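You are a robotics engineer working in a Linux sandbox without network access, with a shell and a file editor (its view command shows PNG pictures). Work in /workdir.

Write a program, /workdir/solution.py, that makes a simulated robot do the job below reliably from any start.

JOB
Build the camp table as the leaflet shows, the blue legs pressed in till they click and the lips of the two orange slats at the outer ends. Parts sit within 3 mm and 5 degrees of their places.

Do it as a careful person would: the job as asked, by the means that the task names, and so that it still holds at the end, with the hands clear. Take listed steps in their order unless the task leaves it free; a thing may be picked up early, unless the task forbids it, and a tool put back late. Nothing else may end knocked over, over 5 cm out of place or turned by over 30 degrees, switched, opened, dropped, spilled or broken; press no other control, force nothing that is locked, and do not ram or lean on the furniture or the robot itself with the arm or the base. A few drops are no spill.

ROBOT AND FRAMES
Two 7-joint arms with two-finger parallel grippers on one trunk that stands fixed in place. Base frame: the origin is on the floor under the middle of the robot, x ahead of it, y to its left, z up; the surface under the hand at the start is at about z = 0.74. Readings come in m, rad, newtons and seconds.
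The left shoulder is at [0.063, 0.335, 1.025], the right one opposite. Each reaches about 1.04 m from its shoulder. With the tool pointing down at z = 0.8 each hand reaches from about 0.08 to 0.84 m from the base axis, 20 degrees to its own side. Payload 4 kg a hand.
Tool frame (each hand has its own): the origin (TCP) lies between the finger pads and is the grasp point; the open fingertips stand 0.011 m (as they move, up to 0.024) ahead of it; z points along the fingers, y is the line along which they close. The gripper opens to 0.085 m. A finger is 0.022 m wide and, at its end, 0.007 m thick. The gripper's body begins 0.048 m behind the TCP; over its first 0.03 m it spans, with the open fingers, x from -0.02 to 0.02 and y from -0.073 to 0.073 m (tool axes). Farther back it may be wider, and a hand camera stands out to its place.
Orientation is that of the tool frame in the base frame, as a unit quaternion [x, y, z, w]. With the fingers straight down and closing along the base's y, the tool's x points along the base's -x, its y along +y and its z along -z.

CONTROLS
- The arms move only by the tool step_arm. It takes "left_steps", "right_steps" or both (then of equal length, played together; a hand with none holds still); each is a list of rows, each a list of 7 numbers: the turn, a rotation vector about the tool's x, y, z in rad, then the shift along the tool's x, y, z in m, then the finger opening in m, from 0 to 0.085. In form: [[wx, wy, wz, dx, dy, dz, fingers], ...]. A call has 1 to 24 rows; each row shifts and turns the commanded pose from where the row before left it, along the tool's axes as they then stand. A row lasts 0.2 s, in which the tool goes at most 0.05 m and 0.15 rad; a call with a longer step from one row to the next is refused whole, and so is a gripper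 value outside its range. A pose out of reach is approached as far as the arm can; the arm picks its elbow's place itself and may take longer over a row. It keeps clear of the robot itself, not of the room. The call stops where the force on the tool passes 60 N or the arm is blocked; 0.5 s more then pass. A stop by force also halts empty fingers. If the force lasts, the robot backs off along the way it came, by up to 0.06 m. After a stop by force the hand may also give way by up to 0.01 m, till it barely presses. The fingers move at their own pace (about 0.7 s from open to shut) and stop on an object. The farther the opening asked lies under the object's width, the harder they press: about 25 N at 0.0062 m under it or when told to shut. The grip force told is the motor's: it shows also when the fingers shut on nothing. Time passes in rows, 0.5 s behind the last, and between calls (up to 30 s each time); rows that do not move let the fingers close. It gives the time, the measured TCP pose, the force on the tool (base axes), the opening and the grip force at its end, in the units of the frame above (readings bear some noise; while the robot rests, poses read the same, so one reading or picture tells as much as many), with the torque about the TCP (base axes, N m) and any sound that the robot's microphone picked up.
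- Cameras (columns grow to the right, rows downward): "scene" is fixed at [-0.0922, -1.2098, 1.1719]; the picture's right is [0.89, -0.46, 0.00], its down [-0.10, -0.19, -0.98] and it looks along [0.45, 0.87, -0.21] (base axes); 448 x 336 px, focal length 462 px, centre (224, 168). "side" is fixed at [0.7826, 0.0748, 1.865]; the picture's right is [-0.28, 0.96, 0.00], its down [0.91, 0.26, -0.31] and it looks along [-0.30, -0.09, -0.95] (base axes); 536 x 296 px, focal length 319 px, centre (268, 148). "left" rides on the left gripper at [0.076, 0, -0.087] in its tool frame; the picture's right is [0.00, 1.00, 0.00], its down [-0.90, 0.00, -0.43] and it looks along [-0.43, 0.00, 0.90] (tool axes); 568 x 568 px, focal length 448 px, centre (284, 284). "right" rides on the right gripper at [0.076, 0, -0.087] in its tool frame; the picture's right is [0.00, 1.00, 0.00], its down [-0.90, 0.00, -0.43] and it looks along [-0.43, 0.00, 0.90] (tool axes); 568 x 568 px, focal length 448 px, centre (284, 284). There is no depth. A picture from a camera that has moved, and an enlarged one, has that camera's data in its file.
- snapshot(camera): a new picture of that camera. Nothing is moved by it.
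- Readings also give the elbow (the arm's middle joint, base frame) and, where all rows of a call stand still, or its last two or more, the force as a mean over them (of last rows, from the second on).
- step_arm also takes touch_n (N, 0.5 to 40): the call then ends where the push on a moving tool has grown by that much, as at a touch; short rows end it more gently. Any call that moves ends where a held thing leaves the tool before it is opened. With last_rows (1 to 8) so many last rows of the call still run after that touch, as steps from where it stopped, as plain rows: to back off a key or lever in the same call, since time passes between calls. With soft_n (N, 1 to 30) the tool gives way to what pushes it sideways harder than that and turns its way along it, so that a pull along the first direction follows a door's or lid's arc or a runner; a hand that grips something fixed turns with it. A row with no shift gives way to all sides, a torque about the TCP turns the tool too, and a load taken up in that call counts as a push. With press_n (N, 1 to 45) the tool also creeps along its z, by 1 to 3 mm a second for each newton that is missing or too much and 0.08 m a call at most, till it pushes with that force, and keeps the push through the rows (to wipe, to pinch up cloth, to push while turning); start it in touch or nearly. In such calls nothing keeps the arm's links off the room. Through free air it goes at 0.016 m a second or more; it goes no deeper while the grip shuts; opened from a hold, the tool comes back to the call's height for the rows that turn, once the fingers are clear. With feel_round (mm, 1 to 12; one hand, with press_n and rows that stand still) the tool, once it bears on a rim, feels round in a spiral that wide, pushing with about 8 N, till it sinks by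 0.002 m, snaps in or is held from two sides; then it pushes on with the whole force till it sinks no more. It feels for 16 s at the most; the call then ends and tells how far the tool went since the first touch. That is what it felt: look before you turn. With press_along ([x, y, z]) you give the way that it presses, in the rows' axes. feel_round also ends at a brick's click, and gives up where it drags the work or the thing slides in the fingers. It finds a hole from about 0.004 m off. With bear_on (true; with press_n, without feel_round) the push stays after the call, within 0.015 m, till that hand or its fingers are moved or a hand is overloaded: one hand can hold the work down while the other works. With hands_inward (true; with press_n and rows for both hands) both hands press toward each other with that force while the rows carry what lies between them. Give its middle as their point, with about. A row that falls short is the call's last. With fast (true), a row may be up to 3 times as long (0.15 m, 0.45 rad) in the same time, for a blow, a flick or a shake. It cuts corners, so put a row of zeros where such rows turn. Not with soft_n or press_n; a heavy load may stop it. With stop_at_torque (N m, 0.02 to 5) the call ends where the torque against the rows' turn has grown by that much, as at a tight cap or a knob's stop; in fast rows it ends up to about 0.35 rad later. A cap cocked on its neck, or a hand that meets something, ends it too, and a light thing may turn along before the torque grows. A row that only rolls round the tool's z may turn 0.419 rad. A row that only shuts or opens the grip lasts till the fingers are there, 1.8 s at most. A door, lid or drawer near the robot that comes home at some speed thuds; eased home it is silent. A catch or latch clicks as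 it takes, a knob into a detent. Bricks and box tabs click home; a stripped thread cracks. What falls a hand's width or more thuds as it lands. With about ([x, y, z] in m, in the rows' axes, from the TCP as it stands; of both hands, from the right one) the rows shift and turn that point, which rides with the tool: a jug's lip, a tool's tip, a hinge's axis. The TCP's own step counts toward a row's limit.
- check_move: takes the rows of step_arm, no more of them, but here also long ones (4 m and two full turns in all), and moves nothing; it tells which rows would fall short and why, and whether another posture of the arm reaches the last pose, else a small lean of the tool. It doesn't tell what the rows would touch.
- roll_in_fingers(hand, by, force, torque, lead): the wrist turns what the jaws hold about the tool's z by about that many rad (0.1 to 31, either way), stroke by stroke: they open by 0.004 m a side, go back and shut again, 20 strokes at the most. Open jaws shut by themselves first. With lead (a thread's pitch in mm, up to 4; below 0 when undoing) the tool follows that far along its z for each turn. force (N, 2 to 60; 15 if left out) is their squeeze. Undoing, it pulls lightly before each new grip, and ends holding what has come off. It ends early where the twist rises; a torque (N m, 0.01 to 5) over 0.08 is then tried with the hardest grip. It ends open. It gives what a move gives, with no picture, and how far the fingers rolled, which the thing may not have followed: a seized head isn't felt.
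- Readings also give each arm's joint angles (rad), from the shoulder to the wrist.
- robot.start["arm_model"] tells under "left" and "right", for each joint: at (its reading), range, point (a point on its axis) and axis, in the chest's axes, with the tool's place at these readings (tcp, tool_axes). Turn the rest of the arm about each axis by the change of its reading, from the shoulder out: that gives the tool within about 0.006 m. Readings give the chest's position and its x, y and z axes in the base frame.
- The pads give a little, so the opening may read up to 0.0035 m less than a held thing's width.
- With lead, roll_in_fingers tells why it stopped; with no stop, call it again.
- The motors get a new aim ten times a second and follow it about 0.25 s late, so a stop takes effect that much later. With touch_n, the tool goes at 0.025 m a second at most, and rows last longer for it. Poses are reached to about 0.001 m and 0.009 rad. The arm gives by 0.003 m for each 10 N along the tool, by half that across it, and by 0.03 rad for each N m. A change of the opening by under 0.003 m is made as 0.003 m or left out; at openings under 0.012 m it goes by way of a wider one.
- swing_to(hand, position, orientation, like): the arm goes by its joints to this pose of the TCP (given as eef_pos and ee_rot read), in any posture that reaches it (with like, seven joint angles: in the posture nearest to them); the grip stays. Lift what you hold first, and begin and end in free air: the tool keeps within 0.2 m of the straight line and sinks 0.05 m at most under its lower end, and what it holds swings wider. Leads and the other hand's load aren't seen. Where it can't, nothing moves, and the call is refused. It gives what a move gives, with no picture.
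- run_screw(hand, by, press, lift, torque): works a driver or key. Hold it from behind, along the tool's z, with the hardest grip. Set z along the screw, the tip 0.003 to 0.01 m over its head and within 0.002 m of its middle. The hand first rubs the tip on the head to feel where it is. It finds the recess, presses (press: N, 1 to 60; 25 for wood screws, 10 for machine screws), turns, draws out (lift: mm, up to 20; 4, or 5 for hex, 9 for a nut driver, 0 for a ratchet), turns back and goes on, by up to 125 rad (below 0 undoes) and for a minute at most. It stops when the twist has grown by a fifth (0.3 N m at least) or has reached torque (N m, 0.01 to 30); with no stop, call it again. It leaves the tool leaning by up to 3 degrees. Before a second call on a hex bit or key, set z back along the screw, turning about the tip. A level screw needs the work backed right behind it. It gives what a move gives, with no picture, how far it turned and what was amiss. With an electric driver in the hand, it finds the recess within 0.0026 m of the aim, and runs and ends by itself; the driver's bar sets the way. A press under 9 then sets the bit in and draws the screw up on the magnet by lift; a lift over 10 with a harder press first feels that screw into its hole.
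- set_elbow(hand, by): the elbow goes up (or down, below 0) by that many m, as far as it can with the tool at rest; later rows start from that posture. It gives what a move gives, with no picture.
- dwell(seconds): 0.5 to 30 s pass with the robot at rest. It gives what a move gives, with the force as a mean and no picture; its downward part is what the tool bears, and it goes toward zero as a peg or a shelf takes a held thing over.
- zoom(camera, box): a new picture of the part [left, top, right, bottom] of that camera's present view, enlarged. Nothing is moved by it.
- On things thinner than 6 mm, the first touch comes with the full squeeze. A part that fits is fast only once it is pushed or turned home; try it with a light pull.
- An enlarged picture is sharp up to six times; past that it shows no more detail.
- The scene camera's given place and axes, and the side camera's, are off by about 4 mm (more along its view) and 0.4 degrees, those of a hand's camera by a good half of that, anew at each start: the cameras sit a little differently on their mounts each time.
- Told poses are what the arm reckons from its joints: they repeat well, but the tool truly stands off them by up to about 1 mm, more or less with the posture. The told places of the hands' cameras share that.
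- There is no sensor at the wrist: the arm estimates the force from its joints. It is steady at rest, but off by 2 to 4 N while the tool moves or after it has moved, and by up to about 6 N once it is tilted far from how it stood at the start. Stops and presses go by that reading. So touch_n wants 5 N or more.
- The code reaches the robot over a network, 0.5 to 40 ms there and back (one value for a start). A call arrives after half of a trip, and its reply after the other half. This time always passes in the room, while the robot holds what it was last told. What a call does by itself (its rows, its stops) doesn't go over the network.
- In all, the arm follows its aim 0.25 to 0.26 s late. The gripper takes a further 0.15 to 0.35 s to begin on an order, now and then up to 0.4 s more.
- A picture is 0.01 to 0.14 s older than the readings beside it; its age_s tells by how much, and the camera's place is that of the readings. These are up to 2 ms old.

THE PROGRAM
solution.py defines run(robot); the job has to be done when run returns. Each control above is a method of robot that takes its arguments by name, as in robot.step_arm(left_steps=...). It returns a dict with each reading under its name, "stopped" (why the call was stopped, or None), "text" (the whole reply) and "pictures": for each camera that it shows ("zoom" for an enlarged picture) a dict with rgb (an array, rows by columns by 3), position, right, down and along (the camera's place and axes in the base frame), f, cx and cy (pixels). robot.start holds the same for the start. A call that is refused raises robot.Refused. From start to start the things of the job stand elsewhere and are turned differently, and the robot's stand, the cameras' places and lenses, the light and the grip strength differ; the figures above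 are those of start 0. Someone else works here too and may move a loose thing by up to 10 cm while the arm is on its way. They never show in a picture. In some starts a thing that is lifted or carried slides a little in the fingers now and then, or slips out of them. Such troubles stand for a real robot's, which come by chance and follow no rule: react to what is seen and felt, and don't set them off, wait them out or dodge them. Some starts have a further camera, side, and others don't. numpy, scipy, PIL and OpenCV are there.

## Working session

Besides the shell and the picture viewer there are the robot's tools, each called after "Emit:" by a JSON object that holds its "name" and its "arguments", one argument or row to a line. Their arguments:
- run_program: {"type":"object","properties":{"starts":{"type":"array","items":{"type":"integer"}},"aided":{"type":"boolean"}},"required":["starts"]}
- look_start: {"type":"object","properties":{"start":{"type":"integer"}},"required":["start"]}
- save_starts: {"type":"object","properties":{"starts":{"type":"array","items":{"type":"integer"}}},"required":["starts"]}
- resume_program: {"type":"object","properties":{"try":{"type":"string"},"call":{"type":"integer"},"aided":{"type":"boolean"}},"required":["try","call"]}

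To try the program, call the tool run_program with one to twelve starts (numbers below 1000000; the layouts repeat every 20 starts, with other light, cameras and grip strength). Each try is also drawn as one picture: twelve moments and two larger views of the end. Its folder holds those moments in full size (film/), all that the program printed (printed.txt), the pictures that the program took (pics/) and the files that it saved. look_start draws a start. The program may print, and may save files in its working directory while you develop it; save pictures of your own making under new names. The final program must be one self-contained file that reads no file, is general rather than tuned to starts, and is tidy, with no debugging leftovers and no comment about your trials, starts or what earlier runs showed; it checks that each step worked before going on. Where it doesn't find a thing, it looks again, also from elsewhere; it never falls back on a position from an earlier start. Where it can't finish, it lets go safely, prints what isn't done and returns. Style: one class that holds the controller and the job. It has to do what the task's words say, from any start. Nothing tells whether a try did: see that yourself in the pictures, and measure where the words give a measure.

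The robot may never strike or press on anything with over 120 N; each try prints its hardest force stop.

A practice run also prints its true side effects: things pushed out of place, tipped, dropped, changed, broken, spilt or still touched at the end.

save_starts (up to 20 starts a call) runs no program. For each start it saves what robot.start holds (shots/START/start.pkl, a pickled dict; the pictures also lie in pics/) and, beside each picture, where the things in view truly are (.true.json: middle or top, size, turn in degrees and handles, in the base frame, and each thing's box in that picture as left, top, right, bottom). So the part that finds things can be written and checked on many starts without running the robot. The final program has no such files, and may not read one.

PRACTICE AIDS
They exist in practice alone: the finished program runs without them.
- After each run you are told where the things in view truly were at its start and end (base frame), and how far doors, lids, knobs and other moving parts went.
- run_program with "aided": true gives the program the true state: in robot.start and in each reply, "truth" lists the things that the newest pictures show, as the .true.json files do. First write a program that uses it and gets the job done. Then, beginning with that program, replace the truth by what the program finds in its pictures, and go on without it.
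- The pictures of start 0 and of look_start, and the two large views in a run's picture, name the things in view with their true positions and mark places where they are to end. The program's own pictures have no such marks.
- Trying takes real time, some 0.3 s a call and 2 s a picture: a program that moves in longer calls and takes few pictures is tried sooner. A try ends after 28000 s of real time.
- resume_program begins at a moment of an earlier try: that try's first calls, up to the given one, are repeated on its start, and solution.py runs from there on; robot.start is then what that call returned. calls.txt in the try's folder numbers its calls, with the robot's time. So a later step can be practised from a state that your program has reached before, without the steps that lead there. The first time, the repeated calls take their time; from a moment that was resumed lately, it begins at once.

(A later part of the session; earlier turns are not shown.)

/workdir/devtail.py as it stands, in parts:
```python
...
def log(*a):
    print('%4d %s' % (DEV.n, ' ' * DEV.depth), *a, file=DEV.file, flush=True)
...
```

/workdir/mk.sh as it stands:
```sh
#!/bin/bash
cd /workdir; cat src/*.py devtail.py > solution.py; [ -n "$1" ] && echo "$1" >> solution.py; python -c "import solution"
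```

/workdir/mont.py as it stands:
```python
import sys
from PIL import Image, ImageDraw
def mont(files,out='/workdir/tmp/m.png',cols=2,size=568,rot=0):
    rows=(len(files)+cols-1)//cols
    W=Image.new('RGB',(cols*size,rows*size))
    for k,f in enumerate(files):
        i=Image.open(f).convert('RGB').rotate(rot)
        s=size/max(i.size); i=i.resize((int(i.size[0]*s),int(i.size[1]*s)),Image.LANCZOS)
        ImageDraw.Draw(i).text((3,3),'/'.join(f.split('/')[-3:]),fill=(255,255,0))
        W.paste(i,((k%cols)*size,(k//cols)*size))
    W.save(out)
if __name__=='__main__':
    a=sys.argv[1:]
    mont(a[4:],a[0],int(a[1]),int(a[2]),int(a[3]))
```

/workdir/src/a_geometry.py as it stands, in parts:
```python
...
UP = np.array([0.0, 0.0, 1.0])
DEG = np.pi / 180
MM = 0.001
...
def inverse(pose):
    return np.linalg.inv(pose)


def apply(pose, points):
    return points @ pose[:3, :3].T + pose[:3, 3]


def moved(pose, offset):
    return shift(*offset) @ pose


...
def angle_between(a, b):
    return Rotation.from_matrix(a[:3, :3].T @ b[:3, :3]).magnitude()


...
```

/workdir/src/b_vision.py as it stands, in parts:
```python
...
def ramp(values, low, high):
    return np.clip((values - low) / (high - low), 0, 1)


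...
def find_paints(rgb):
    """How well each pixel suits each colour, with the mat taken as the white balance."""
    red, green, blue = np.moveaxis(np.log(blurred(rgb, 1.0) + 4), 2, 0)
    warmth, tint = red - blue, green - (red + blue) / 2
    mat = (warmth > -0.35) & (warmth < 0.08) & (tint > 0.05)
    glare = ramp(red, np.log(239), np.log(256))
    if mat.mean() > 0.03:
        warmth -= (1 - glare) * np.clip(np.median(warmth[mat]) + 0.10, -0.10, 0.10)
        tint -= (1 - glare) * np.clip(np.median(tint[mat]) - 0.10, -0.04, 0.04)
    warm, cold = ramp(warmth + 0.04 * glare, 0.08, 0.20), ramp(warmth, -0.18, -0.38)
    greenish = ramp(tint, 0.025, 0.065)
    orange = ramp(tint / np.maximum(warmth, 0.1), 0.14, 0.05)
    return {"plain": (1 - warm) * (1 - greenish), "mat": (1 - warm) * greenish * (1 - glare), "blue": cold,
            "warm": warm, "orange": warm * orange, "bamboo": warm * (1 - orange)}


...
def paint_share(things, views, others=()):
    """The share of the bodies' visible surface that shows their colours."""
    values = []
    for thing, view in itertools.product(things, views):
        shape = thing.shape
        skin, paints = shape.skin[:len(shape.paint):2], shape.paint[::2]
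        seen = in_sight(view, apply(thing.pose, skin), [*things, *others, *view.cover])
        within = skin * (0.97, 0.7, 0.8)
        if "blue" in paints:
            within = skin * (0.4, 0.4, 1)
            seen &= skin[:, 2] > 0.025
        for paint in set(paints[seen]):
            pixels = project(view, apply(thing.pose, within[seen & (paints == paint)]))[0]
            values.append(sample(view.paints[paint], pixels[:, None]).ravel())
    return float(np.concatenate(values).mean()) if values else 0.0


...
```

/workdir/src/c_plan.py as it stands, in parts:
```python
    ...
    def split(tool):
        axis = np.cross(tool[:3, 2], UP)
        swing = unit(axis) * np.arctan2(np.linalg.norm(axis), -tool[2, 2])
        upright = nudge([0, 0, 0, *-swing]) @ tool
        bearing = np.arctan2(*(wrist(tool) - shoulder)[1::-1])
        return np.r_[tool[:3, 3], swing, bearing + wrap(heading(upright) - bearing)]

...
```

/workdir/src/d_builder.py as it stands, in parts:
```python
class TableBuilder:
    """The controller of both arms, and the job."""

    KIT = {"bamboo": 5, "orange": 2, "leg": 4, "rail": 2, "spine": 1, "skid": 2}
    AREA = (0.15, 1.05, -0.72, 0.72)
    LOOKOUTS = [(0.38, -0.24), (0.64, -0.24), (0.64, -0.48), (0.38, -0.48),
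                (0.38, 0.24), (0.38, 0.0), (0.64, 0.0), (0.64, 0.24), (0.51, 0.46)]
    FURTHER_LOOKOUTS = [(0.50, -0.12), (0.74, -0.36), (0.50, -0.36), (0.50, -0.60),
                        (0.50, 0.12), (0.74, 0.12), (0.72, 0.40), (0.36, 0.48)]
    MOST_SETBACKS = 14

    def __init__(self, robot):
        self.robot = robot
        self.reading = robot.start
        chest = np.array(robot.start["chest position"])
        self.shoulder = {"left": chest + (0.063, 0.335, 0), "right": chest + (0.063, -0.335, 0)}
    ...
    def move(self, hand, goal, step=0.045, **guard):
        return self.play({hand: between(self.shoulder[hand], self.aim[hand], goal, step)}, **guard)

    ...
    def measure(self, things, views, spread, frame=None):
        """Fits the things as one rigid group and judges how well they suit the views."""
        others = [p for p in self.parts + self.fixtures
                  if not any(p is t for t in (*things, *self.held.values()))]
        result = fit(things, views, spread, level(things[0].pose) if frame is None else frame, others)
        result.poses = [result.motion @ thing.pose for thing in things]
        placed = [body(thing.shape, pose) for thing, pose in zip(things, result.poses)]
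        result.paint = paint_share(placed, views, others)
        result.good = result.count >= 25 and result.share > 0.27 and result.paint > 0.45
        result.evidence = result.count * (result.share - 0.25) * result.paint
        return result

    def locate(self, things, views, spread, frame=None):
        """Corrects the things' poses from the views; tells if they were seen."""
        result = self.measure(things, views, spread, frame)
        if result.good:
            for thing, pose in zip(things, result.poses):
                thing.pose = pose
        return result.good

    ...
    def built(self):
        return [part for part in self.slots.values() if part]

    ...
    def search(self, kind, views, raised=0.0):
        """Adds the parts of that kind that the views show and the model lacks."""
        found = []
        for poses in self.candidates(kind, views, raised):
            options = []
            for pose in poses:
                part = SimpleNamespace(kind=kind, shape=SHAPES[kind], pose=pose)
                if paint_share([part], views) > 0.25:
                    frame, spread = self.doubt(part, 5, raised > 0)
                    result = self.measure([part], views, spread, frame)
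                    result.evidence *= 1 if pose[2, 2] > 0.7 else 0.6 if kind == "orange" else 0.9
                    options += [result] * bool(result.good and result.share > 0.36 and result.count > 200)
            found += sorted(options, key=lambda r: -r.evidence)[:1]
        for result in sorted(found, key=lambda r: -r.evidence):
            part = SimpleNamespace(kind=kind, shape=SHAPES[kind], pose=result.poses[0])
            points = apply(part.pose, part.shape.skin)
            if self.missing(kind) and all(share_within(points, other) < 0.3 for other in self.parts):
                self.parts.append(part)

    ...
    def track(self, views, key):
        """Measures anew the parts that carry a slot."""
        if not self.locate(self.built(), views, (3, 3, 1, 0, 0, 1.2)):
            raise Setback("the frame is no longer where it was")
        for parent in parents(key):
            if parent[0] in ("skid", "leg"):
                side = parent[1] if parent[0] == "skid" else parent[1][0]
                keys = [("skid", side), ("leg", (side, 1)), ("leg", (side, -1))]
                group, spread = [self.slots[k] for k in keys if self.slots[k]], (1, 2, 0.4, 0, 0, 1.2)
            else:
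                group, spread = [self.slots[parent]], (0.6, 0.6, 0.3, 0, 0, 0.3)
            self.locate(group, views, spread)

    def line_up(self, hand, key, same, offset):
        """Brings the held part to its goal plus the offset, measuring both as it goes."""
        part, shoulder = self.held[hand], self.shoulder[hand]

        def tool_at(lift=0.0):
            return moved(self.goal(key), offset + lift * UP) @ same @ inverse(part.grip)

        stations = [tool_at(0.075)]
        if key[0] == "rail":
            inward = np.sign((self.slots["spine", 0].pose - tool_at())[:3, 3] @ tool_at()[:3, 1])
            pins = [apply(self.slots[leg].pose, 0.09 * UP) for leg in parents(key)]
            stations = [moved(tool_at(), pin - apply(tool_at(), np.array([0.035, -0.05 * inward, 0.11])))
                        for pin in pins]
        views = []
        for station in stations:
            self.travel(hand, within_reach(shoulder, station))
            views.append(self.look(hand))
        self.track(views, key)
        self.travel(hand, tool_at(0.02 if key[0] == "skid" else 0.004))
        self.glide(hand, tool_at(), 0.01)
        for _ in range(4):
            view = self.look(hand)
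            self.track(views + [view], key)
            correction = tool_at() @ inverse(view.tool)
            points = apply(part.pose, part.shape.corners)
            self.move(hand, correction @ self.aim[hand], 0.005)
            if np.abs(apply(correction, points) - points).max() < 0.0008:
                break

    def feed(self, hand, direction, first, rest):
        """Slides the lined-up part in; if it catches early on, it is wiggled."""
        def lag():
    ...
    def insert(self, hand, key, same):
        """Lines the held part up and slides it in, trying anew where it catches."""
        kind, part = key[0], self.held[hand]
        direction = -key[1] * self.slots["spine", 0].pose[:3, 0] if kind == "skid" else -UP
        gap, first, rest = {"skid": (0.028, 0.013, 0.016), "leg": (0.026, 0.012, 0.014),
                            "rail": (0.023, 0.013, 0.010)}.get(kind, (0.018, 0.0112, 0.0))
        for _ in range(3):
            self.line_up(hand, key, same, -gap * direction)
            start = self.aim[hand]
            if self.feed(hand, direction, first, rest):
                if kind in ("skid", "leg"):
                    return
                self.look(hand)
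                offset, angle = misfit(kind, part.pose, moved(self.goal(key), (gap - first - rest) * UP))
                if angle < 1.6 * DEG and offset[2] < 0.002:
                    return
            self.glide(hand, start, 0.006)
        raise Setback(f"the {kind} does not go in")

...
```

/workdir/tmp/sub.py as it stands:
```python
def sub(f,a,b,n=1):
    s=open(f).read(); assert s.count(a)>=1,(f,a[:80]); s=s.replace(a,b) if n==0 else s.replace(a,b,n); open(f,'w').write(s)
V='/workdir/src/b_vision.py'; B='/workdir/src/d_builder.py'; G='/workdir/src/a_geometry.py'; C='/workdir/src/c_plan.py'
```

View /workdir/tmp/a.png

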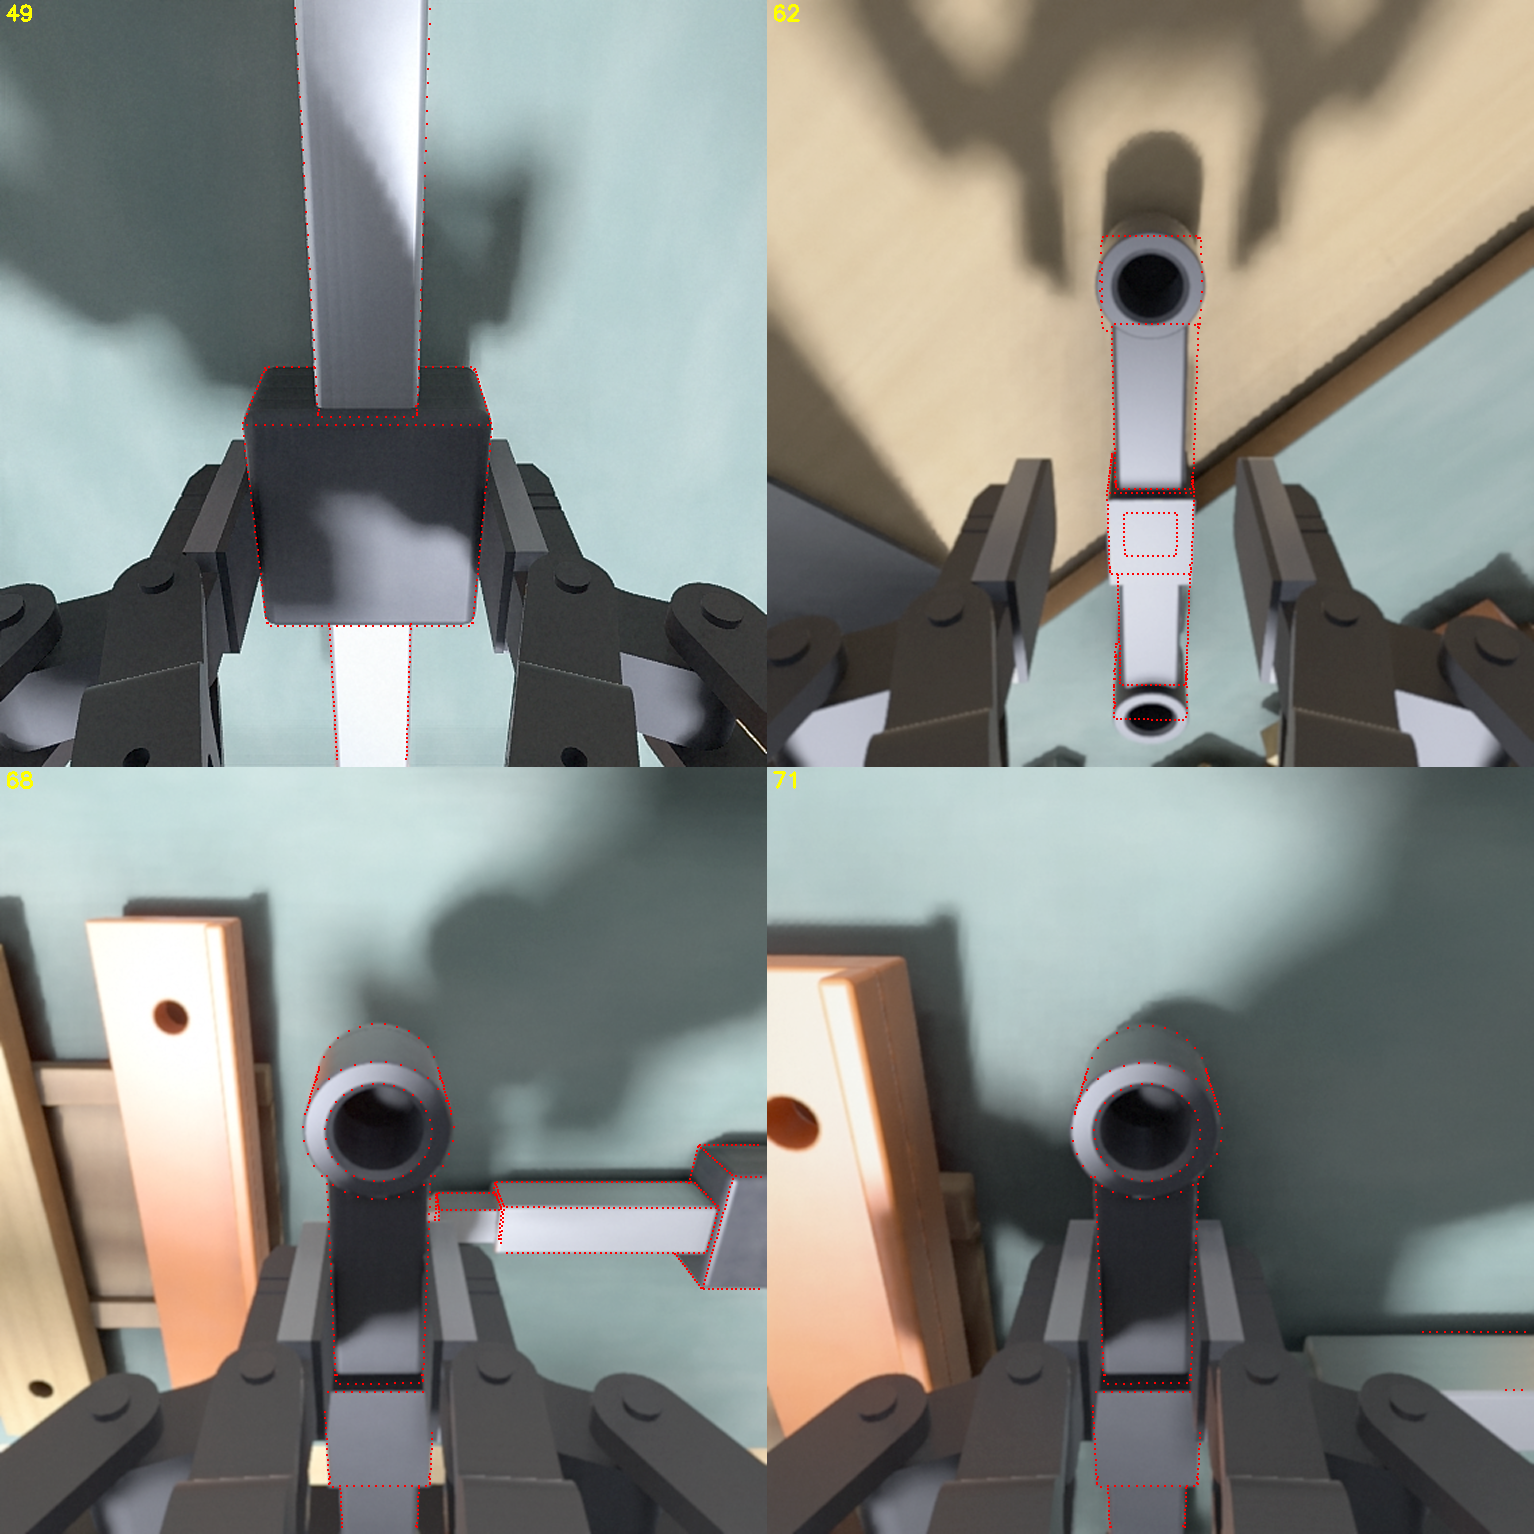

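```bash
cd /workdir; grep -E 'fit leg' runs/012_start60/log.txt | cut -c1-150; cat tmp/dry.out | cut -c1-200; tail -n 4 tmp/dry10.txt tmp/dry8.txt tmp/dry2.txt | cut -c1-200
```

```text
  21   fit leg v9 [442.4 -399.2 765.7|-0.1 0.3 -0.0] d [-1.5 -1.2  0.7] 0.3 n663 s0.47 p0.64 
  21   fit leg v9 [497.5 -399.3 765.1|-0.1 0.2 -0.0] d [-0.5 -1.4  0.1] 0.2 n791 s0.48 p0.71 
  21   fit leg v9 [388.3 -398.8 765.2|0.1 -0.3 -0.0] d [-1.7 -6.9  0.2] 0.3 n384 s0.48 p0.50 
  21   fit leg v9 [333.3 -399.6 765.5|-0.3 -0.2 0.0] d [-5.7  4.3  0.5] 0.4 n286 s0.50 p0.30 BAD
  21   fit leg v9 [626.1 -91.3 765.3|-0.4 0.5 -0.0] d [-0.8 -8.4  0.3] 0.6 n794 s0.14 p0.41 BAD
  21   fit leg v9 [625.9 -126.2 764.4|0.3 1.4 0.0] d [-1.1 -1.2 -0.6] 1.4 n885 s0.17 p0.35 BAD
  21   fit leg v9 [626.0 -57.6 764.7|0.4 0.1 0.0] d [-1.  -4.6 -0.3] 0.5 n802 s0.13 p0.41 BAD
  21   fit leg v9 [742.1 537.5 765.1|-0.0 0.2 -0.0] d [-1.8 17.4  0.1] 0.2 n234 s0.33 p0.29 BAD
  21   fit leg v9 [742.4 537.6 765.0|0.0 0.1 0.0] d [-4.5 17.6 -0. ] 0.1 n234 s0.33 p0.29 BAD
  21   fit leg v9 [745.4 539.0 764.9|0.1 0.1 0.0] d [-4.5 18.9 -0.1] 0.1 n234 s0.33 p0.30 BAD
  21   fit leg v9 [490.1 518.6 765.0|-0.1 0.2 -0.0] d [10.1  4.5 -0. ] 0.2 n145 s0.17 p0.44 BAD
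  21   fit leg v9 [312.7 110.4 768.9|-179.8 89.9 143.8] d [0.7 0.7 6.7] 0.3 n458 s0.27 p0.41 BAD
  21   fit leg v9 [693.7 -336.5 750.3|1.4 85.6 139.7] d [4.9 0.4 3.4] 4.9 n1058 s0.19 p0.38 BAD
  21   fit leg v9 [561.2 534.0 747.4|0.8 89.9 179.2] d [-3.8  2.   0.1] 1.5 n229 s0.28 p0.34 BAD
  39   fit leg v17 [332.9 -398.8 765.6|0.2 0.0 0.0] d [-6.1 -0.9  0.6] 0.2 n508 s0.52 p0.55 
  39   fit leg v17 [249.3 48.4 765.4|-0.4 0.0 -0.0] d [-8.6  8.4  0.4] 0.4 n265 s0.11 p0.43 BAD
  39   fit leg v17 [845.0 545.1 764.8|-0.0 0.2 -0.0] d [ 5.  13.1 -0.2] 0.2 n233 s0.42 p0.42 BAD
==> tmp/dry10.txt <==
  34   shift_aside skid[793.0 -378.0 752.0|0.0 0.0 -87.0] 
  34    SETBACK the skid can't be taken where it lies
  35  > l 12 [360.0 520.0 1020.0|180.0 -0.0 17.2] F [0. 0. 0.] w 60.0 q7 2.47  snap
  35  END t=6

==> tmp/dry8.txt <==
 121   shift_aside rail[504.0 -57.0 764.0|0.0 0.0 -90.0] 
 121    SETBACK the rail can't be taken where it lies
 122  > r 10 [360.0 -520.0 1020.0|180.0 0.0 -17.2] F [0. 0. 0.] w 60.0 q7 -2.49  snap
 122  END t=40

==> tmp/dry2.txt <==
  34   shift_aside skid[694.0 -320.0 751.6|90.0 0.0 -89.0] 
  34    SETBACK the skid can't be taken where it lies
  35  > l 11 [360.0 520.0 1020.0|180.0 0.0 17.2] F [0. 0. 0.] w 60.0 q7 2.46  snap
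  35  END t=7
```

```bash
cd /workdir; python - <<'E'
exec(open('/workdir/tmp/sub.py').read())
sub(B,'''(0.64, -0.48), (0.38, -0.48),
''','''(0.64, -0.48), (0.50, -0.40), (0.38, -0.48),
''')
sub(B,'''(0.74, -0.36), (0.50, -0.36), (0.50, -0.60),''','''(0.74, -0.36), (0.44, -0.32), (0.50, -0.60),''')
sub(B,'''        if not self.locate(self.built(), views, (3, 3, 1, 0, 0, 1.2)):''','''        if not self.locate(self.built(), views, (3, 3, key[0] != "skid", 0, 0, 1.2)):''')
sub(B,'''                group, spread = [self.slots[parent]], (0.6, 0.6, 0.3, 0, 0, 0.3)
            self.locate(group, views, spread)
''','''                group, spread = [self.slots[parent]], (0.6, 0.6, 0, 0, 0, 0.3)
            self.locate(group, views, spread)
''')
sub(B,'''(1, 2, 0.4, 0, 0, 1.2)''','''(1, 2, 0, 0, 0, 1.2)''')
sub(B,'''            self.move(hand, correction @ self.aim[hand], 0.005)
            if np.abs(apply(correction, points) - points).max() < 0.0008:
                break
''','''            if np.abs(apply(correction, points) - points).max() < 0.0005:
                break
            aim = correction @ self.aim[hand]
            aim[:3, 3] = tool_at()[:3, 3] + np.clip((aim - tool_at())[:3, 3], -MM, MM)
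            self.move(hand, aim, 0.005)
''')
sub(B,'''            self.line_up(hand, key, same, -gap * direction)''','''            self.line_up(hand, key, same, -gap * direction + MM * UP * (kind == "skid"))''')
sub(V,'''    return {"plain": (1 - warm) * (1 - greenish), "mat": (1 - warm) * greenish * (1 - glare), "blue": cold,
            "warm": warm, "orange": warm * orange, "bamboo": warm * (1 - orange)}
''','''    white = 0.7 * ramp(green, np.log(230), np.log(250)) * glare
    return {"plain": (1 - warm) * (1 - greenish), "mat": (1 - warm) * greenish * (1 - glare),
            "blue": cold, "warm": warm, "orange": np.maximum(warm * orange, white),
            "bamboo": np.maximum(warm * (1 - orange), white)}
''')
E
cat > lg.sh <<'E'
#!/bin/bash
# lg.sh RUN from to [grep -v pattern]
d=$(ls -d /workdir/runs/*$1* | tail -1); awk -v a=$2 -v b=$3 '$1+0>=a && $1+0<=b' $d/log.txt | grep -v '> pic' | grep -vE "${4:-zzzz}" | sed -E 's/ +/ /g; s/\[ /[/g; s/-0\.0([] |])/0\1/g; s/\.0([] |])/\1/g' | cut -c1-170
E
chmod +x lg.sh; ./mk.sh 'TableBuilder.MOST_SETBACKS = 1'; cat tmp/dry.out | cut -c1-200
```

```text
(no output)
```

Emit:
{"name": "run_program", "arguments": {
  "starts": [60]
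}}

```text
start 60: the program ran to its end; ended at 272 s after 186 calls; force stops 0; side effects: none; picture: runs/013_start60/film.png
truly, at the start (base frame, m): table spine middle [0.408, 0.043, 0.767], turned -36.0 degrees; black table skid middle [0.699, 0.263, 0.76], turned -78.0 degrees; pegged table rail middle [0.561, -0.023, 0.77], turned -94.0 degrees; black table skid middle [0.641, -0.294, 0.764], turned 48.0 degrees; pegged table rail middle [0.618, -0.018, 0.77], turned -88.0 degrees; bamboo slat middle [0.418, 0.395, 0.769], turned -90.0 degrees; bamboo slat middle [0.418, 0.327, 0.769], turned -90.0 degrees; bamboo slat middle [0.418, 0.259, 0.769], turned -90.0 degrees; bamboo slat middle [0.418, -0.191, 0.769], turned -90.0 degrees; bamboo slat middle [0.418, -0.259, 0.769], turned -90.0 degrees; orange edge slat middle [0.418, 0.191, 0.773], turned -90.0 degrees; orange edge slat middle [0.418, -0.327, 0.773], turned -90.0 degrees; blue table leg middle [0.333, -0.4, 0.813], turned -90.0 degrees; blue table leg middle [0.388, -0.4, 0.813], turned -90.0 degrees; blue table leg middle [0.443, -0.4, 0.813], turned -90.0 degrees; blue table leg middle [0.498, -0.4, 0.813], turned -90.0 degrees
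truly, at the end (base frame, m): table spine middle [0.421, 0.002, 0.767], turned -91.0 degrees; black table skid middle [0.419, -0.103, 0.767], turned -90.0 degrees; pegged table rail middle [0.561, -0.023, 0.77], turned -94.0 degrees; black table skid middle [0.422, 0.107, 0.767], turned 89.0 degrees; pegged table rail middle [0.618, -0.018, 0.77], turned -88.0 degrees; bamboo slat middle [0.418, 0.395, 0.769], turned -90.0 degrees; bamboo slat middle [0.418, 0.327, 0.769], turned -90.0 degrees; bamboo slat middle [0.418, 0.259, 0.769], turned -90.0 degrees; bamboo slat middle [0.418, -0.191, 0.769], turned -90.0 degrees; bamboo slat middle [0.418, -0.259, 0.769], turned -90.0 degrees; orange edge slat middle [0.418, 0.191, 0.773], turned -90.0 degrees; orange edge slat middle [0.418, -0.327, 0.773], turned -90.0 degrees; blue table leg middle [0.333, -0.4, 0.813], turned -90.0 degrees; blue table leg middle [0.388, -0.4, 0.813], turned -90.0 degrees; blue table leg middle [0.352, 0.109, 0.808], turned -30.0 degrees; blue table leg middle [0.492, 0.106, 0.808], turned -14.0 degrees
setback: the leg is no longer where it was
not done: [('leg', (-1, 1)), ('leg', (-1, -1)), ('rail', -1), ('rail', 1), ('bamboo', 0), ('bamboo', 1), ('bamboo', 2), ('bamboo', -1), ('bamboo', -2), ('orange', 3), ('orange', -3)]
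```

```bash
cd /workdir; ./lg.sh 013 95 190 | sed -n '/fill (leg,(1,1))/,$p' | head -150
```

```text
 101 fill (leg,(1,1)) t=104 clock=159
 101 square_up 
 102 > l 9 [419.8 145.7 814.7|-179.9 0.2 0] F [0.4 0.2 -0.8] w 0 q7 -1.07 
 103 > l 1 [419.9 145.6 815|-179.9 0 0] F [0.5 0.2 -0.7] w 0 q7 -1.07 
 104 > l 4 [419.9 145.5 784.6|-179.9 0.1 0] F [0.7 -0.5 -1. ] w 0 q7 -1.11 
 105 > r 13 [419.2 -141.6 815.1|-180 0.1 0.1] F [0.2 0.2 0.6] w 0 q7 -0.57 
 106 > r 1 [419.4 -141.4 815.3|-180 0.1 0.1] F [0. 0.3 0.6] w 0 q7 -0.57 
 107 > r 3 [419.8 -141.3 784.8|179.9 0.1 0.1] F [-0.7 -0.3 0.9] w 0 q7 -0.58 
 108 > l 8 [420.1 130.6 784.8|-179.5 0.1 0.2] F [-0.6 8. 2.5] w 0 q7 -1.15 
 108 > r 8 [419.8 -126.2 785.2|179.7 0.2 -0.1] F [0.2 -7.6 2.8] w 0 q7 -0.61 
 109 > l 3 [419.9 141.2 784.9|-179.9 0 0] F [-0.3 -0.5 -1.2] w 0 q7 -1.13 
 109 > r 3 [419.8 -136.9 785.9|-180 0.1 0.1] F [-0.3 1.7 1. ] w 0 q7 -0.59 
 110 > l 3 [419.9 141.5 914.5|180 -0.2 0] F [-0.4 -1.7 -0.5] w 0 q7 -0.93 
 111 > r 3 [420.1 -137 915.9|180 0 0] F [0.1 0. 0.4] w 0 q7 -0.55 
 112 > r 11 [360.9 -519.7 1019.7|179.8 -0.1 -16.9] F [1.1 0.3 0.2] w 0 q7 0.31 
 113 > l 3 [399.7 61.6 957.9|-179.9 -0.1 0.1] F [-0.8 -0.1 -1.3] w 85.3 q7 -1.07 
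 115 > l 4 [399.9 -57.8 956.9|-179.8 0 0.2] F [-0.4 -1.6 -0.9] w 84.8 q7 -1.23 
 116 fit spine+2 v2 [419.4 1.7 767.9|0 0 89.8] d [0.2 -0.8 0.2] 0.3 n2651 s0.60 p0.94 
 116 fit skid v2 [418.5 -103.5 767.9|0 0 -0.1] d [-0.5 -0.2 -0. ] 0.1 n865 s0.61 p0.95 
 116 fit spine+2 v2 [419.4 1.9 767.7|0 0 89.8] d [0. 0.1 -0.2] 0 n2652 s0.62 p0.94 
 116 fit skid v2 [419.6 107 767.7|0 0 -0.1] d [-0.1 0.1 -0. ] 0 n812 s0.58 p0.87 
 117 > l 15 [361.8 520.7 1021|179.8 -0.1 17] F [-0.9 -0.3 -1.5] w 84.8 q7 0.14 
 117 take right leg[498.2 -399.8 765.2|-0.1 -0.2 0] way[0 0 59|180 0 0]34 
 118 > r 5 [497.2 -400.8 963.4|-179.9 -0.3 -0.2] F [0. 0.7 0.8] w 34 q7 0.20 
 119 fit leg v1 [497.9 -399 764.2|0.1 -0.1 0] d [-0.3 0.7 -1. ] 0.2 n191 s0.58 p0.71 
 120 > r 2 [498.1 -399.9 897.6|-179.9 -0.3 -0.2] F [0.3 1.2 1.3] w 34 q7 0.21 
 121 fit leg v1 [497.4 -399.2 763.6|0 -0.4 0] d [-0.5 -0.2 -0.6] 0.3 n191 s0.64 p0.75 
 121 fit leg v2 [497.4 -399.2 763.6|0 -0.2 0] d [0. 0. 0.] 0.2 n380 s0.59 p0.72 
 122 > r 1 [497.3 -399.9 889.6|-179.9 -0.3 -0.2] F [0.5 0.1 1.5] w 34 q7 0.21 
 123 > r 7 [497.4 -399.6 821.4|-179.9 -0.2 -0.1] F [0. 0.7 1.3] w 34 q7 0.22 
 124 > r 1 [497.4 -399.6 821.6|-179.9 -0.3 -0.1] F [0. 0.5 1.4] w 14 q7 0.22 
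 124 take = True
 125 > r 3 [497.1 -400.1 852.3|-179.9 -0.3 -0.1] F [-1. 0.7 -2.3] w 14 q7 0.21 
 125 insert right (leg,(1,1)) [0 0 0|0 0 60] 
 125 line_up right (leg,(1,1)) [0 0 0|0 0 60] [0. 0. 26.] 
 126 > r 15 [489.8 106.4 919.1|179.9 -0.1 59.7] F [0.4 -0.6 -1.4] w 14 q7 0.16 
 127 fit leg v1 [489.7 105.6 862|-0.1 -0.1 59.8] d [-0.4 -0.7 2.1] 0 n203 s0.41 p0.86 
 127 fit spine+2 v1 [420.1 1.9 767.1|0 0 89.8] d [0.7 -0. -0.6] 0 n711 s0.61 p0.86 
 127 fit skid v1 [420.4 107 767.1|0 0 -0.2] d [0. 0. -0.] 0 n599 s0.60 p0.90 
 128 > r 4 [491.9 106.8 846.7|179.9 -0.4 59.7] F [0.7 1.4 -0.9] w 14 q7 0.14 
 129 > r 1 [491.4 106.5 841.6|179.9 -0.2 59.7] F [0.7 1.2 0.3] w 14 q7 0.14 
 130 fit leg v1 [491.3 106.6 785.3|0.1 -0.3 59.7] d [0.1 0.6 0.3] 0.2 n202 s0.43 p0.78 
 130 fit spine+2 v2 [420 1.8 767.5|0 0 89.8] d [-0.1 -0.1 0.3] 0 n1211 s0.56 p0.83 
 130 fit skid v2 [420.3 106.9 767.5|0 0 -0.3] d [-0. -0. 0.] 0.1 n1071 s0.57 p0.85 
 131 > r 1 [490.5 107.3 842.1|179.9 0.5 59.7] F [0.4 1.4 -0.1] w 14 q7 0.14 
 132 fit leg v1 [490.2 106.7 785.7|0 0.4 59.7] d [0.1 0. 0.1] 0 n203 s0.42 p0.78 
 132 fit spine+2 v2 [420.1 1.6 767.3|0 0 89.8] d [0.1 -0.1 -0.2] 0 n1228 s0.55 p0.84 
 132 fit skid v2 [420.4 106.8 767.3|0 0 -0.3] d [0. -0. 0.] 0 n1091 s0.55 p0.85 
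 133 > r 1 [490.4 106.4 841.2|179.9 -0.4 59.7] F [0.4 1.4 -0.2] w 14 q7 0.14 
 134 fit leg v1 [490.6 106.3 785|0 -0.3 59.7] d [-0. -0. -0.] 0 n203 s0.42 p0.78 
 134 fit spine+2 v2 [420.2 1.7 767.3|0 0 89.8] d [0. 0.1 0. ] 0 n1212 s0.57 p0.84 
 134 fit skid v2 [420.5 106.8 767.3|0 0 -0.3] d [0. 0. 0.] 0 n1076 s0.56 p0.85 
 135 > r 1 [490.8 106.6 842|179.6 0.1 59.7] F [-0.1 1.2 -1.7] w 14 q7 0.14 
 136 fit leg v1 [491 106.1 785.5|-0.3 0.1 59.7] d [0. 0. 0.] 0 n203 s0.42 p0.78 
 136 fit spine+2 v2 [420.1 1.7 767.2|0 0 89.8] d [-0. -0. -0.1] 0 n1221 s0.56 p0.84 
 136 fit skid v2 [420.5 106.8 767.2|0 0 -0.3] d [0. 0. 0.] 0 n1080 s0.56 p0.85 
 137 > r 1 [490.6 107 841.9|-179.7 0.1 59.7] F [0.5 0.7 -1.5] w 14 q7 0.15 
 137 feed right [-0. -0. -1000.] 0.012 0.014 
 138 > r 5 [490.4 107 833.1|-179.7 0 59.7] F [0.2 -1.8 4.3] w 14 q7 0.14 
 139 > r 10 [489.9 106.7 829.3|-179.7 0.1 59.7] F [2.2 -0.7 -1. ] w 14 q7 0.14 
 140 > r 4 [490.3 107.4 816.6|-179.7 0.1 59.7] F [1.1 0. 2.5] w 14 q7 0.14 
 140 feed = True
 140 bear_down right 30 True 
 141 > r 1 [490.4 107.3 816.4|-179.7 0 59.7] F [-0.2 -0.5 8. ] w 14 q7 0.14 
 142 > r 1 [490.8 107.6 816.3|-179.8 -0.1 59.7] F [-0.9 -1.6 13.1] w 14 q7 0.14 
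 143 > r 1 [490.8 107.5 815.2|-179.8 -0.1 59.7] F [-2.1 -2.6 17.7] w 14 q7 0.14 snap
 143 bear_down = True
 144 > r 2 [490.5 107 815.4|-179.8 -0.1 59.7] F [1.3 1.3 1.6] w 14 q7 0.14 
 144 let_go right 
 145 > r 1 [490.3 106.8 814.2|-179.8 -0.1 59.7] F [1.1 -0.3 -1.5] w 24.5 q7 0.14 
 146 > r 3 [490.1 107.1 889.4|-179.8 -0.1 59.8] F [0.3 1.6 -1.2] w 24.5 q7 0.15 
 146 confirm right leg[490.5 106.4 759.2|0 0 59.7] (leg,(1,1)) 
 147 > r 1 [490 107.3 920.1|-179.9 -0.2 59.8] F [0.2 0.9 0.8] w 60.5 q7 0.16 
 149 > r 2 [490.5 106.4 999.5|-179.9 0.1 59.6] F [0.2 0.3 -1. ] w 60.5 q7 0.17 
 150 fit spine+2 v2 [420.3 2.4 768.1|0 0 89.7] d [0.2 0.7 0.9] 0 n2927 s0.56 p0.89 
 150 fit skid v2 [420.9 107.6 768.1|0 0 -0.2] d [0.1 0.1 -0. ] 0.2 n1130 s0.58 p0.93 
 150 fit leg v2 [490.8 106.7 759.1|-0.2 0.1 59.7] d [0.3 0.3 -0. ] 0.2 n361 s0.53 p0.79 
 150 fill (leg,(1,-1)) t=144 clock=226
 150 take right leg[442.7 -399.4 765.4|0.1 0.2 0] way[0 0 59|180 0 0]34 
 151 > r 13 [443.9 -399.4 964.2|-179.8 0 0.3] F [-0.9 -1.2 0.2] w 34.5 q7 0.23 
 152 fit leg v1 [443.1 -399.5 764.5|0.2 0.2 0] d [0.3 -0. -0.9] 0.2 n191 s0.59 p0.52 
 153 > r 2 [443.3 -400.2 897.6|-179.7 0.2 -0.3] F [0.6 -0.7 0.9] w 34.5 q7 0.24 
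 154 fit leg v1 [442.5 -399.4 763.7|0.1 0 0] d [-0.5 0.1 -0.8] 0.3 n191 s0.62 p0.63 
 154 fit leg v2 [442.5 -399.5 763.8|0 0.2 0] d [0. -0.1 0.1] 0.2 n380 s0.57 p0.58 
 155 > r 1 [443.1 -400.2 889.3|-179.7 0.2 -0.3] F [0.8 -0.2 0.6] w 34.5 q7 0.24 
 156 > r 7 [442.8 -400.3 822.2|-179.7 0.2 -0.3] F [0.4 1.2 1.3] w 34.5 q7 0.27 
 157 > r 1 [442.8 -400.3 822.1|-179.7 0.2 -0.3] F [0.2 1.1 1.4] w 14 q7 0.27 
 157 take = True
 158 > r 3 [443 -400.1 852.7|-179.7 0.2 -0.3] F [-1.8 0.3 -0.7] w 14 q7 0.26 
 158 insert right (leg,(1,-1)) [0 0 0|0 0 60] 
 158 line_up right (leg,(1,-1)) [0 0 0|0 0 60] [0. 0. 26.] 
 159 > r 15 [351.1 108.5 919.7|-179.9 0.1 59.9] F [0.2 -0.8 -0.6] w 14 q7 -0.06 
 160 fit leg v1 [351 107.7 862.3|0.2 -0.3 60] d [-0.3 -0.4 1.5] 0.4 n203 s0.41 p0.68 
 160 fit spine+3 v1 [420.5 2.7 767.7|0 0 89.8] d [0.2 0.3 -0.4] 0 n1173 s0.53 p0.94 
 160 fit skid+1 v1 [420.9 107.9 767.7|0 0 -0.1] d [-0.1 -0. -0. ] 0 n558 s0.60 p0.90 
 161 > r 10 [352.2 108.7 846.5|179.8 0.5 59.8] F [-0.8 0.3 -0.9] w 14 q7 -0.09 
 162 > r 1 [352.2 108.3 842.7|179.7 0.4 59.8] F [0. 0.6 0.1] w 14 q7 -0.09 
 163 fit leg v1 [352 107.7 785.2|0.1 -0.2 59.9] d [-0.2 0.4 -0.2] 0.4 n202 s0.43 p0.53 
 163 fit spine+3 v2 [420.5 2.6 767.7|0 0 89.8] d [-0. -0.1 -0. ] 0 n1853 s0.49 p0.91 
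 163 fit skid+1 v2 [420.9 107.8 767.7|0 0 0] d [0. -0. 0.] 0.1 n991 s0.50 p0.86 
 164 > r 1 [350.7 109.1 842.8|179.7 0.4 59.8] F [0.3 0.4 -0.5] w 14 q7 -0.09 
 165 fit leg v1 [350.7 108.3 785|0.1 -0.2 59.9] d [0. 0. 0.] 0 n202 s0.43 p0.52 
 165 fit spine+3 v2 [420.3 2.6 767.8|0 0 89.7] d [-0.1 0. 0.1] 0.1 n1851 s0.49 p0.91 
 165 fit skid+1 v2 [420.9 107.8 767.8|0 0 0] d [0. -0. 0.] 0.1 n987 s0.50 p0.86 
 166 > r 1 [351 108.8 843.6|179.7 0.4 59.8] F [0.1 0.8 -1.1] w 14 q7 -0.09 
 167 fit leg v1 [350.8 108.4 786.1|0 -0.3 59.9] d [0. -0. -0.1] 0.1 n203 s0.42 p0.52 
 167 fit spine+3 v2 [420.3 2.6 767.9|0 0 89.7] d [-0. 0. 0.1] 0 n1855 s0.50 p0.92 
 167 fit skid+1 v2 [420.9 107.8 767.9|0 0 0] d [0. -0. 0.] 0 n987 s0.51 p0.86 
 168 > r 1 [351.4 108.3 843.4|179.7 1.1 60.3] F [0.3 1.2 -1.3] w 14 q7 -0.08 
 169 fit leg v1 [350.7 106.7 785.9|0 0.5 60.4] d [-0. -0. 0.] 0.1 n202 s0.43 p0.52 
 169 fit spine+3 v2 [420.2 2.6 767.7|0 0 89.7] d [-0.1 -0. -0.1] 0 n1859 s0.48 p0.91 
 169 fit skid+1 v2 [420.8 107.8 767.7|0 0 0] d [0. -0. 0.] 0 n989 s0.48 p0.86 
 170 > r 1 [351.6 108.9 843|179.7 0.4 59.9] F [0.1 0.9 -0.6] w 14 q7 -0.09 
 170 feed right [-0. -0. -1000.] 0.012 0.014 
 171 > r 5 [351.7 108.9 835|179.7 0.4 59.8] F [-0.7 -0.7 8.4] w 14 q7 -0.09 
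 172 > r 10 [351.2 109.1 831|179.7 0.6 59.8] F [1.5 -1.1 -0.6] w 14 q7 -0.09 
 173 > r 4 [351.6 108.9 817.3|179.7 0.6 59.8] F [1.3 0.2 1.3] w 14 q7 -0.10 
 173 feed = True
 173 bear_down right 30 True 
 174 > r 1 [351.6 109.4 817.2|179.7 0.6 59.9] F [0.4 -1.2 8.1] w 14 q7 -0.10 
 175 > r 1 [351.7 109.4 817|179.8 0.5 59.9] F [-1. -2.3 14.9] w 14 q7 -0.10 
 176 > r 1 [351.8 109.7 815.9|179.8 0.5 59.9] F [-2.2 -3.9 20.3] w 14 q7 -0.10 snap
 176 bear_down = True
 177 > r 2 [351.5 109.2 816.1|179.8 0.4 59.9] F [1.5 0.8 2.5] w 14 q7 -0.10 
 177 let_go right 
 178 > r 1 [351.4 108.8 815.1|179.6 0.5 59.9] F [0.3 0.1 0.1] w 24.5 q7 -0.10 
 179 > r 4 [351.7 109.8 890.3|179.6 0.5 59.7] F [1.1 -0.1 -0.8] w 24.5 q7 -0.08 
 179 confirm right leg[350.8 107.8 759.7|0 0 60] (leg,(1,-1)) 
 180 > r 1 [351.2 109.5 920.3|179.6 0.5 59.9] F [1.7 -0.1 -0.3] w 60.5 q7 -0.07 
 182 > r 2 [352 110.9 1000.9|179.6 0.4 59.8] F [-0.5 1.1 -1.8] w 60.5 q7 -0.05 
 183 fit spine+3 v2 [420.7 2.2 767.8|0 0 89.1] d [0.5 -0.5 0. ] 0.6 n2465 s0.49 p0.94 
 183 fit skid+1 v2 [422.2 107.5 767.8|0 0 -1] d [-0.2 0.2 0. ] 0.4 n1231 s0.58 p0.93 
 183 fit leg v2 [351.9 108.1 759.2|-0.2 0.2 60] d [1.1 0.3 -0.5] 0.2 n374 s0.56 p0.74 
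 183 fill (leg,(-1,1)) t=169 clock=266
 183 take right leg[388.4 -399.1 764.6|0.3 -0.3 0] way[0 0 59|180 0 0]34 
 184 > r 13 [386.8 -400.6 963|-179.9 -0.3 0] F [-0.2 0.6 0.1] w 34.5 q7 0.27 
 185 fit leg v1 [388 -399.4 763.5|0.2 -0.1 0] d [-0.4 -0.3 -1.1] 0.2 n189 s0.59 p0.31 BAD
 185 SETBACK the leg is no longer where it was
 186 > r 4 [359.1 -520.5 1019|-179.8 0 -17.4] F [-0.2 -0.8 -0.4] w 34.5 q7 0.34 
 186 END t=171
```

```bash
cd /workdir; cat > pic.py <<'E'
"""pic.py RUN size cols call...: raw pictures of these snapshot calls"""
import sys,glob
from mont import mont
d=sorted(glob.glob('/workdir/runs/*%s*'%sys.argv[1]))[-1]
files=sorted([f for f in glob.glob(d+'/pics/*.png') if '/000_' not in f],key=lambda f:int(f.split('/')[-1].split('_')[0]))
calls=[int(l.split()[0]) for l in open(d+'/calls.txt') if 'snapshot' in l]
M=dict(zip(calls,files))
if __name__=='__main__':
    mont([M[int(c)] for c in sys.argv[4:]],'/workdir/tmp/a.png',int(sys.argv[3]),int(sys.argv[2]))
    print([M[int(c)] for c in sys.argv[4:]])
E
python pic.py 013 500 3 185 165 182; python - <<'E'
from PIL import Image; import numpy as np,glob
f=sorted(glob.glob('/workdir/runs/013_start60/pics/*right.png'))[-1]
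a=np.array(Image.open(f)); 
for y in (300,310,320,330,340): print(y,[tuple(int(v) for v in a[y,x,:3]) for x in range(272,298,5)])
E
```

```text
300 [(81, 94, 136), (63, 86, 134), (58, 81, 122), (52, 65, 91), (209, 210, 212), (194, 180, 169)]
310 [(71, 87, 131), (63, 84, 128), (61, 80, 119), (54, 66, 90), (141, 140, 134), (148, 146, 133)]
320 [(69, 84, 123), (60, 80, 121), (58, 76, 111), (50, 63, 87), (129, 146, 148), (133, 158, 156)]
330 [(62, 53, 58), (52, 46, 47), (54, 49, 49), (56, 52, 50), (175, 158, 135), (224, 197, 156)]
340 [(77, 70, 73), (47, 39, 39), (41, 34, 32), (52, 46, 42), (90, 80, 62), (237, 213, 168)]Traceback (most recent call last):
  File "/workdir/pic.py", line 9, in <module>
    mont([M[int(c)] for c in sys.argv[4:]],'/workdir/tmp/a.png',int(sys.argv[3]),int(sys.argv[2]))
          ~^^^^^^^^
KeyError: 182
```

```bash
cd /workdir; python pic.py 013 500 3 185 165 183 >/dev/null
```

```text
(no output)
```

View /workdir/tmp/a.png

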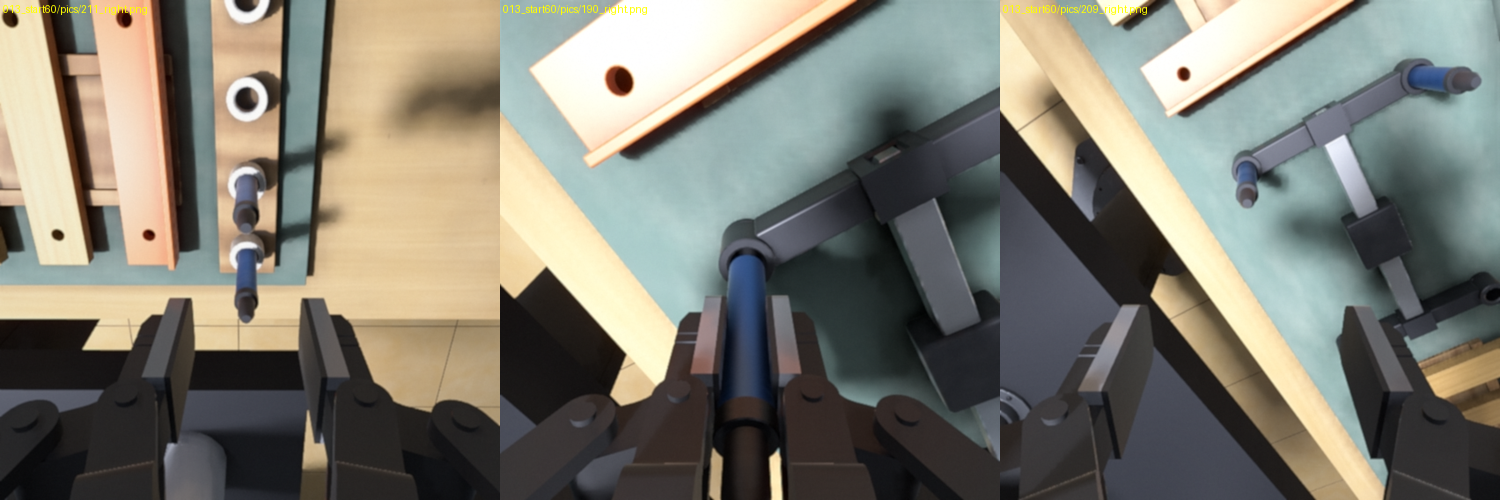

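```bash
cd /workdir; python - <<'E'
exec(open('/workdir/tmp/sub.py').read())
sub(V,'ramp(warmth, -0.18, -0.38)','ramp(warmth, -0.15, -0.32)')
sub(V,'''            seen &= skin[:, 2] > 0.025
''','''            seen &= (skin[:, 2] > 0.025) & (paints == "blue")
''')
sub(B,'''result.count >= 25 and result.share > 0.27 and result.paint > 0.45''','''result.count >= 25 and result.share > 0.28 and result.paint > 0.2''')
sub(B,'''options += [result] * bool(result.good and result.share > 0.36 and result.count > 200)''','''if result.count > 200 and result.share > 0.36 and result.paint > 0.45:
                        options.append(result)''')
sub(B,'''            correction = tool_at() @ inverse(view.tool)
            points = apply(part.pose, part.shape.corners)
            if np.abs(apply(correction, points) - points).max() < 0.0005:
                break
            aim = correction @ self.aim[hand]
            aim[:3, 3] = tool_at()[:3, 3] + np.clip((aim - tool_at())[:3, 3], -MM, MM)
            self.move(hand, aim, 0.005)
''','''            goal = tool_at() @ part.grip
            error = (goal - part.pose)[:3, 3]
            if angle_between(goal, part.pose) > 0.8 * DEG:
                self.move(hand, tool_at(), 0.005)
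            elif (np.abs(error) > (0.4 * MM, 0.4 * MM, MM) if part.kind == "leg" else np.abs(error) > 0.8 * MM).any():
                lead = np.clip((self.aim[hand] - view.tool)[:3, 3], -MM, MM)
                self.move(hand, moved(self.aim[hand], error + lead - (self.aim[hand] - view.tool)[:3, 3]), 0.005)
            else:
                break
''')
E
./mk.sh 'TableBuilder.MOST_SETBACKS = 1'; cat tmp/dry.out | cut -c1-200
```

```text
0 the table is built
   calls 311 clock 375 t 58 bad []
1 setback: the orange can't be taken where it lies
not done: [('orange', -3)]
   calls 288 clock 350 t 52 bad []
2 setback: the skid can't be taken where it lies
not done: [('skid', -1), ('leg', (1, 1)), ('leg', (1, -1)), ('leg', (-1, 1)), ('leg', (-1, -1)), ('rail', -1), ('rail', 1), ('bamboo', 0), ('bamboo', 1), ('bamboo', 2), ('bamboo', -1), ('bamboo', -2),
   calls 35 clock 44 t 7 bad []
3 setback: the rail can't be taken where it lies
not done: [('rail', 1), ('bamboo', 0), ('bamboo', 1), ('bamboo', 2), ('bamboo', -1), ('bamboo', -2), ('orange', 3), ('orange', -3)]
   calls 140 clock 184 t 22 bad []
4 setback: the orange can't be taken where it lies
not done: [('orange', -3)]
   calls 290 clock 355 t 56 bad []
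5 setback: the orange can't be taken where it lies
not done: [('orange', -3)]
   calls 287 clock 339 t 52 bad []
6 setback: the orange can't be taken where it lies
not done: [('orange', -3)]
   calls 293 clock 375 t 55 bad [35]
7 the table is built
   calls 309 clock 372 t 58 bad []
8 setback: the rail can't be taken where it lies
not done: [('rail', -1), ('rail', 1), ('bamboo', 0), ('bamboo', 1), ('bamboo', 2), ('bamboo', -1), ('bamboo', -2), ('orange', 3), ('orange', -3)]
   calls 122 clock 157 t 40 bad [111]
9 setback: the orange can't be taken where it lies
not done: [('orange', -3)]
   calls 286 clock 345 t 64 bad []
10 setback: the skid can't be taken where it lies
not done: [('skid', -1), ('leg', (1, 1)), ('leg', (1, -1)), ('leg', (-1, 1)), ('leg', (-1, -1)), ('rail', -1), ('rail', 1), ('bamboo', 0), ('bamboo', 1), ('bamboo', 2), ('bamboo', -1), ('bamboo', -2),
   calls 35 clock 42 t 6 bad []
11 setback: the orange can't be taken where it lies
not done: [('orange', -3)]
   calls 290 clock 360 t 59 bad []
12 setback: the orange can't be taken where it lies
not done: [('orange', -3)]
   calls 289 clock 352 t 59 bad []
13 setback: the orange can't be taken where it lies
not done: [('orange', -3)]
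   calls 289 clock 353 t 59 bad []
14 the table is built
   calls 309 clock 371 t 57 bad []
15 setback: the orange can't be taken where it lies
not done: [('orange', -3)]
   calls 287 clock 334 t 59 bad []
16 setback: the orange can't be taken where it lies
not done: [('orange', -3)]
   calls 290 clock 356 t 58 bad []
17 setback: the orange can't be taken where it lies
not done: [('orange', -3)]
   calls 287 clock 340 t 61 bad []
18 the table is built
   calls 308 clock 366 t 59 bad []
19 setback: the orange can't be taken where it lies
not done: [('orange', -3)]
   calls 288 clock 352 t 62 bad []
```

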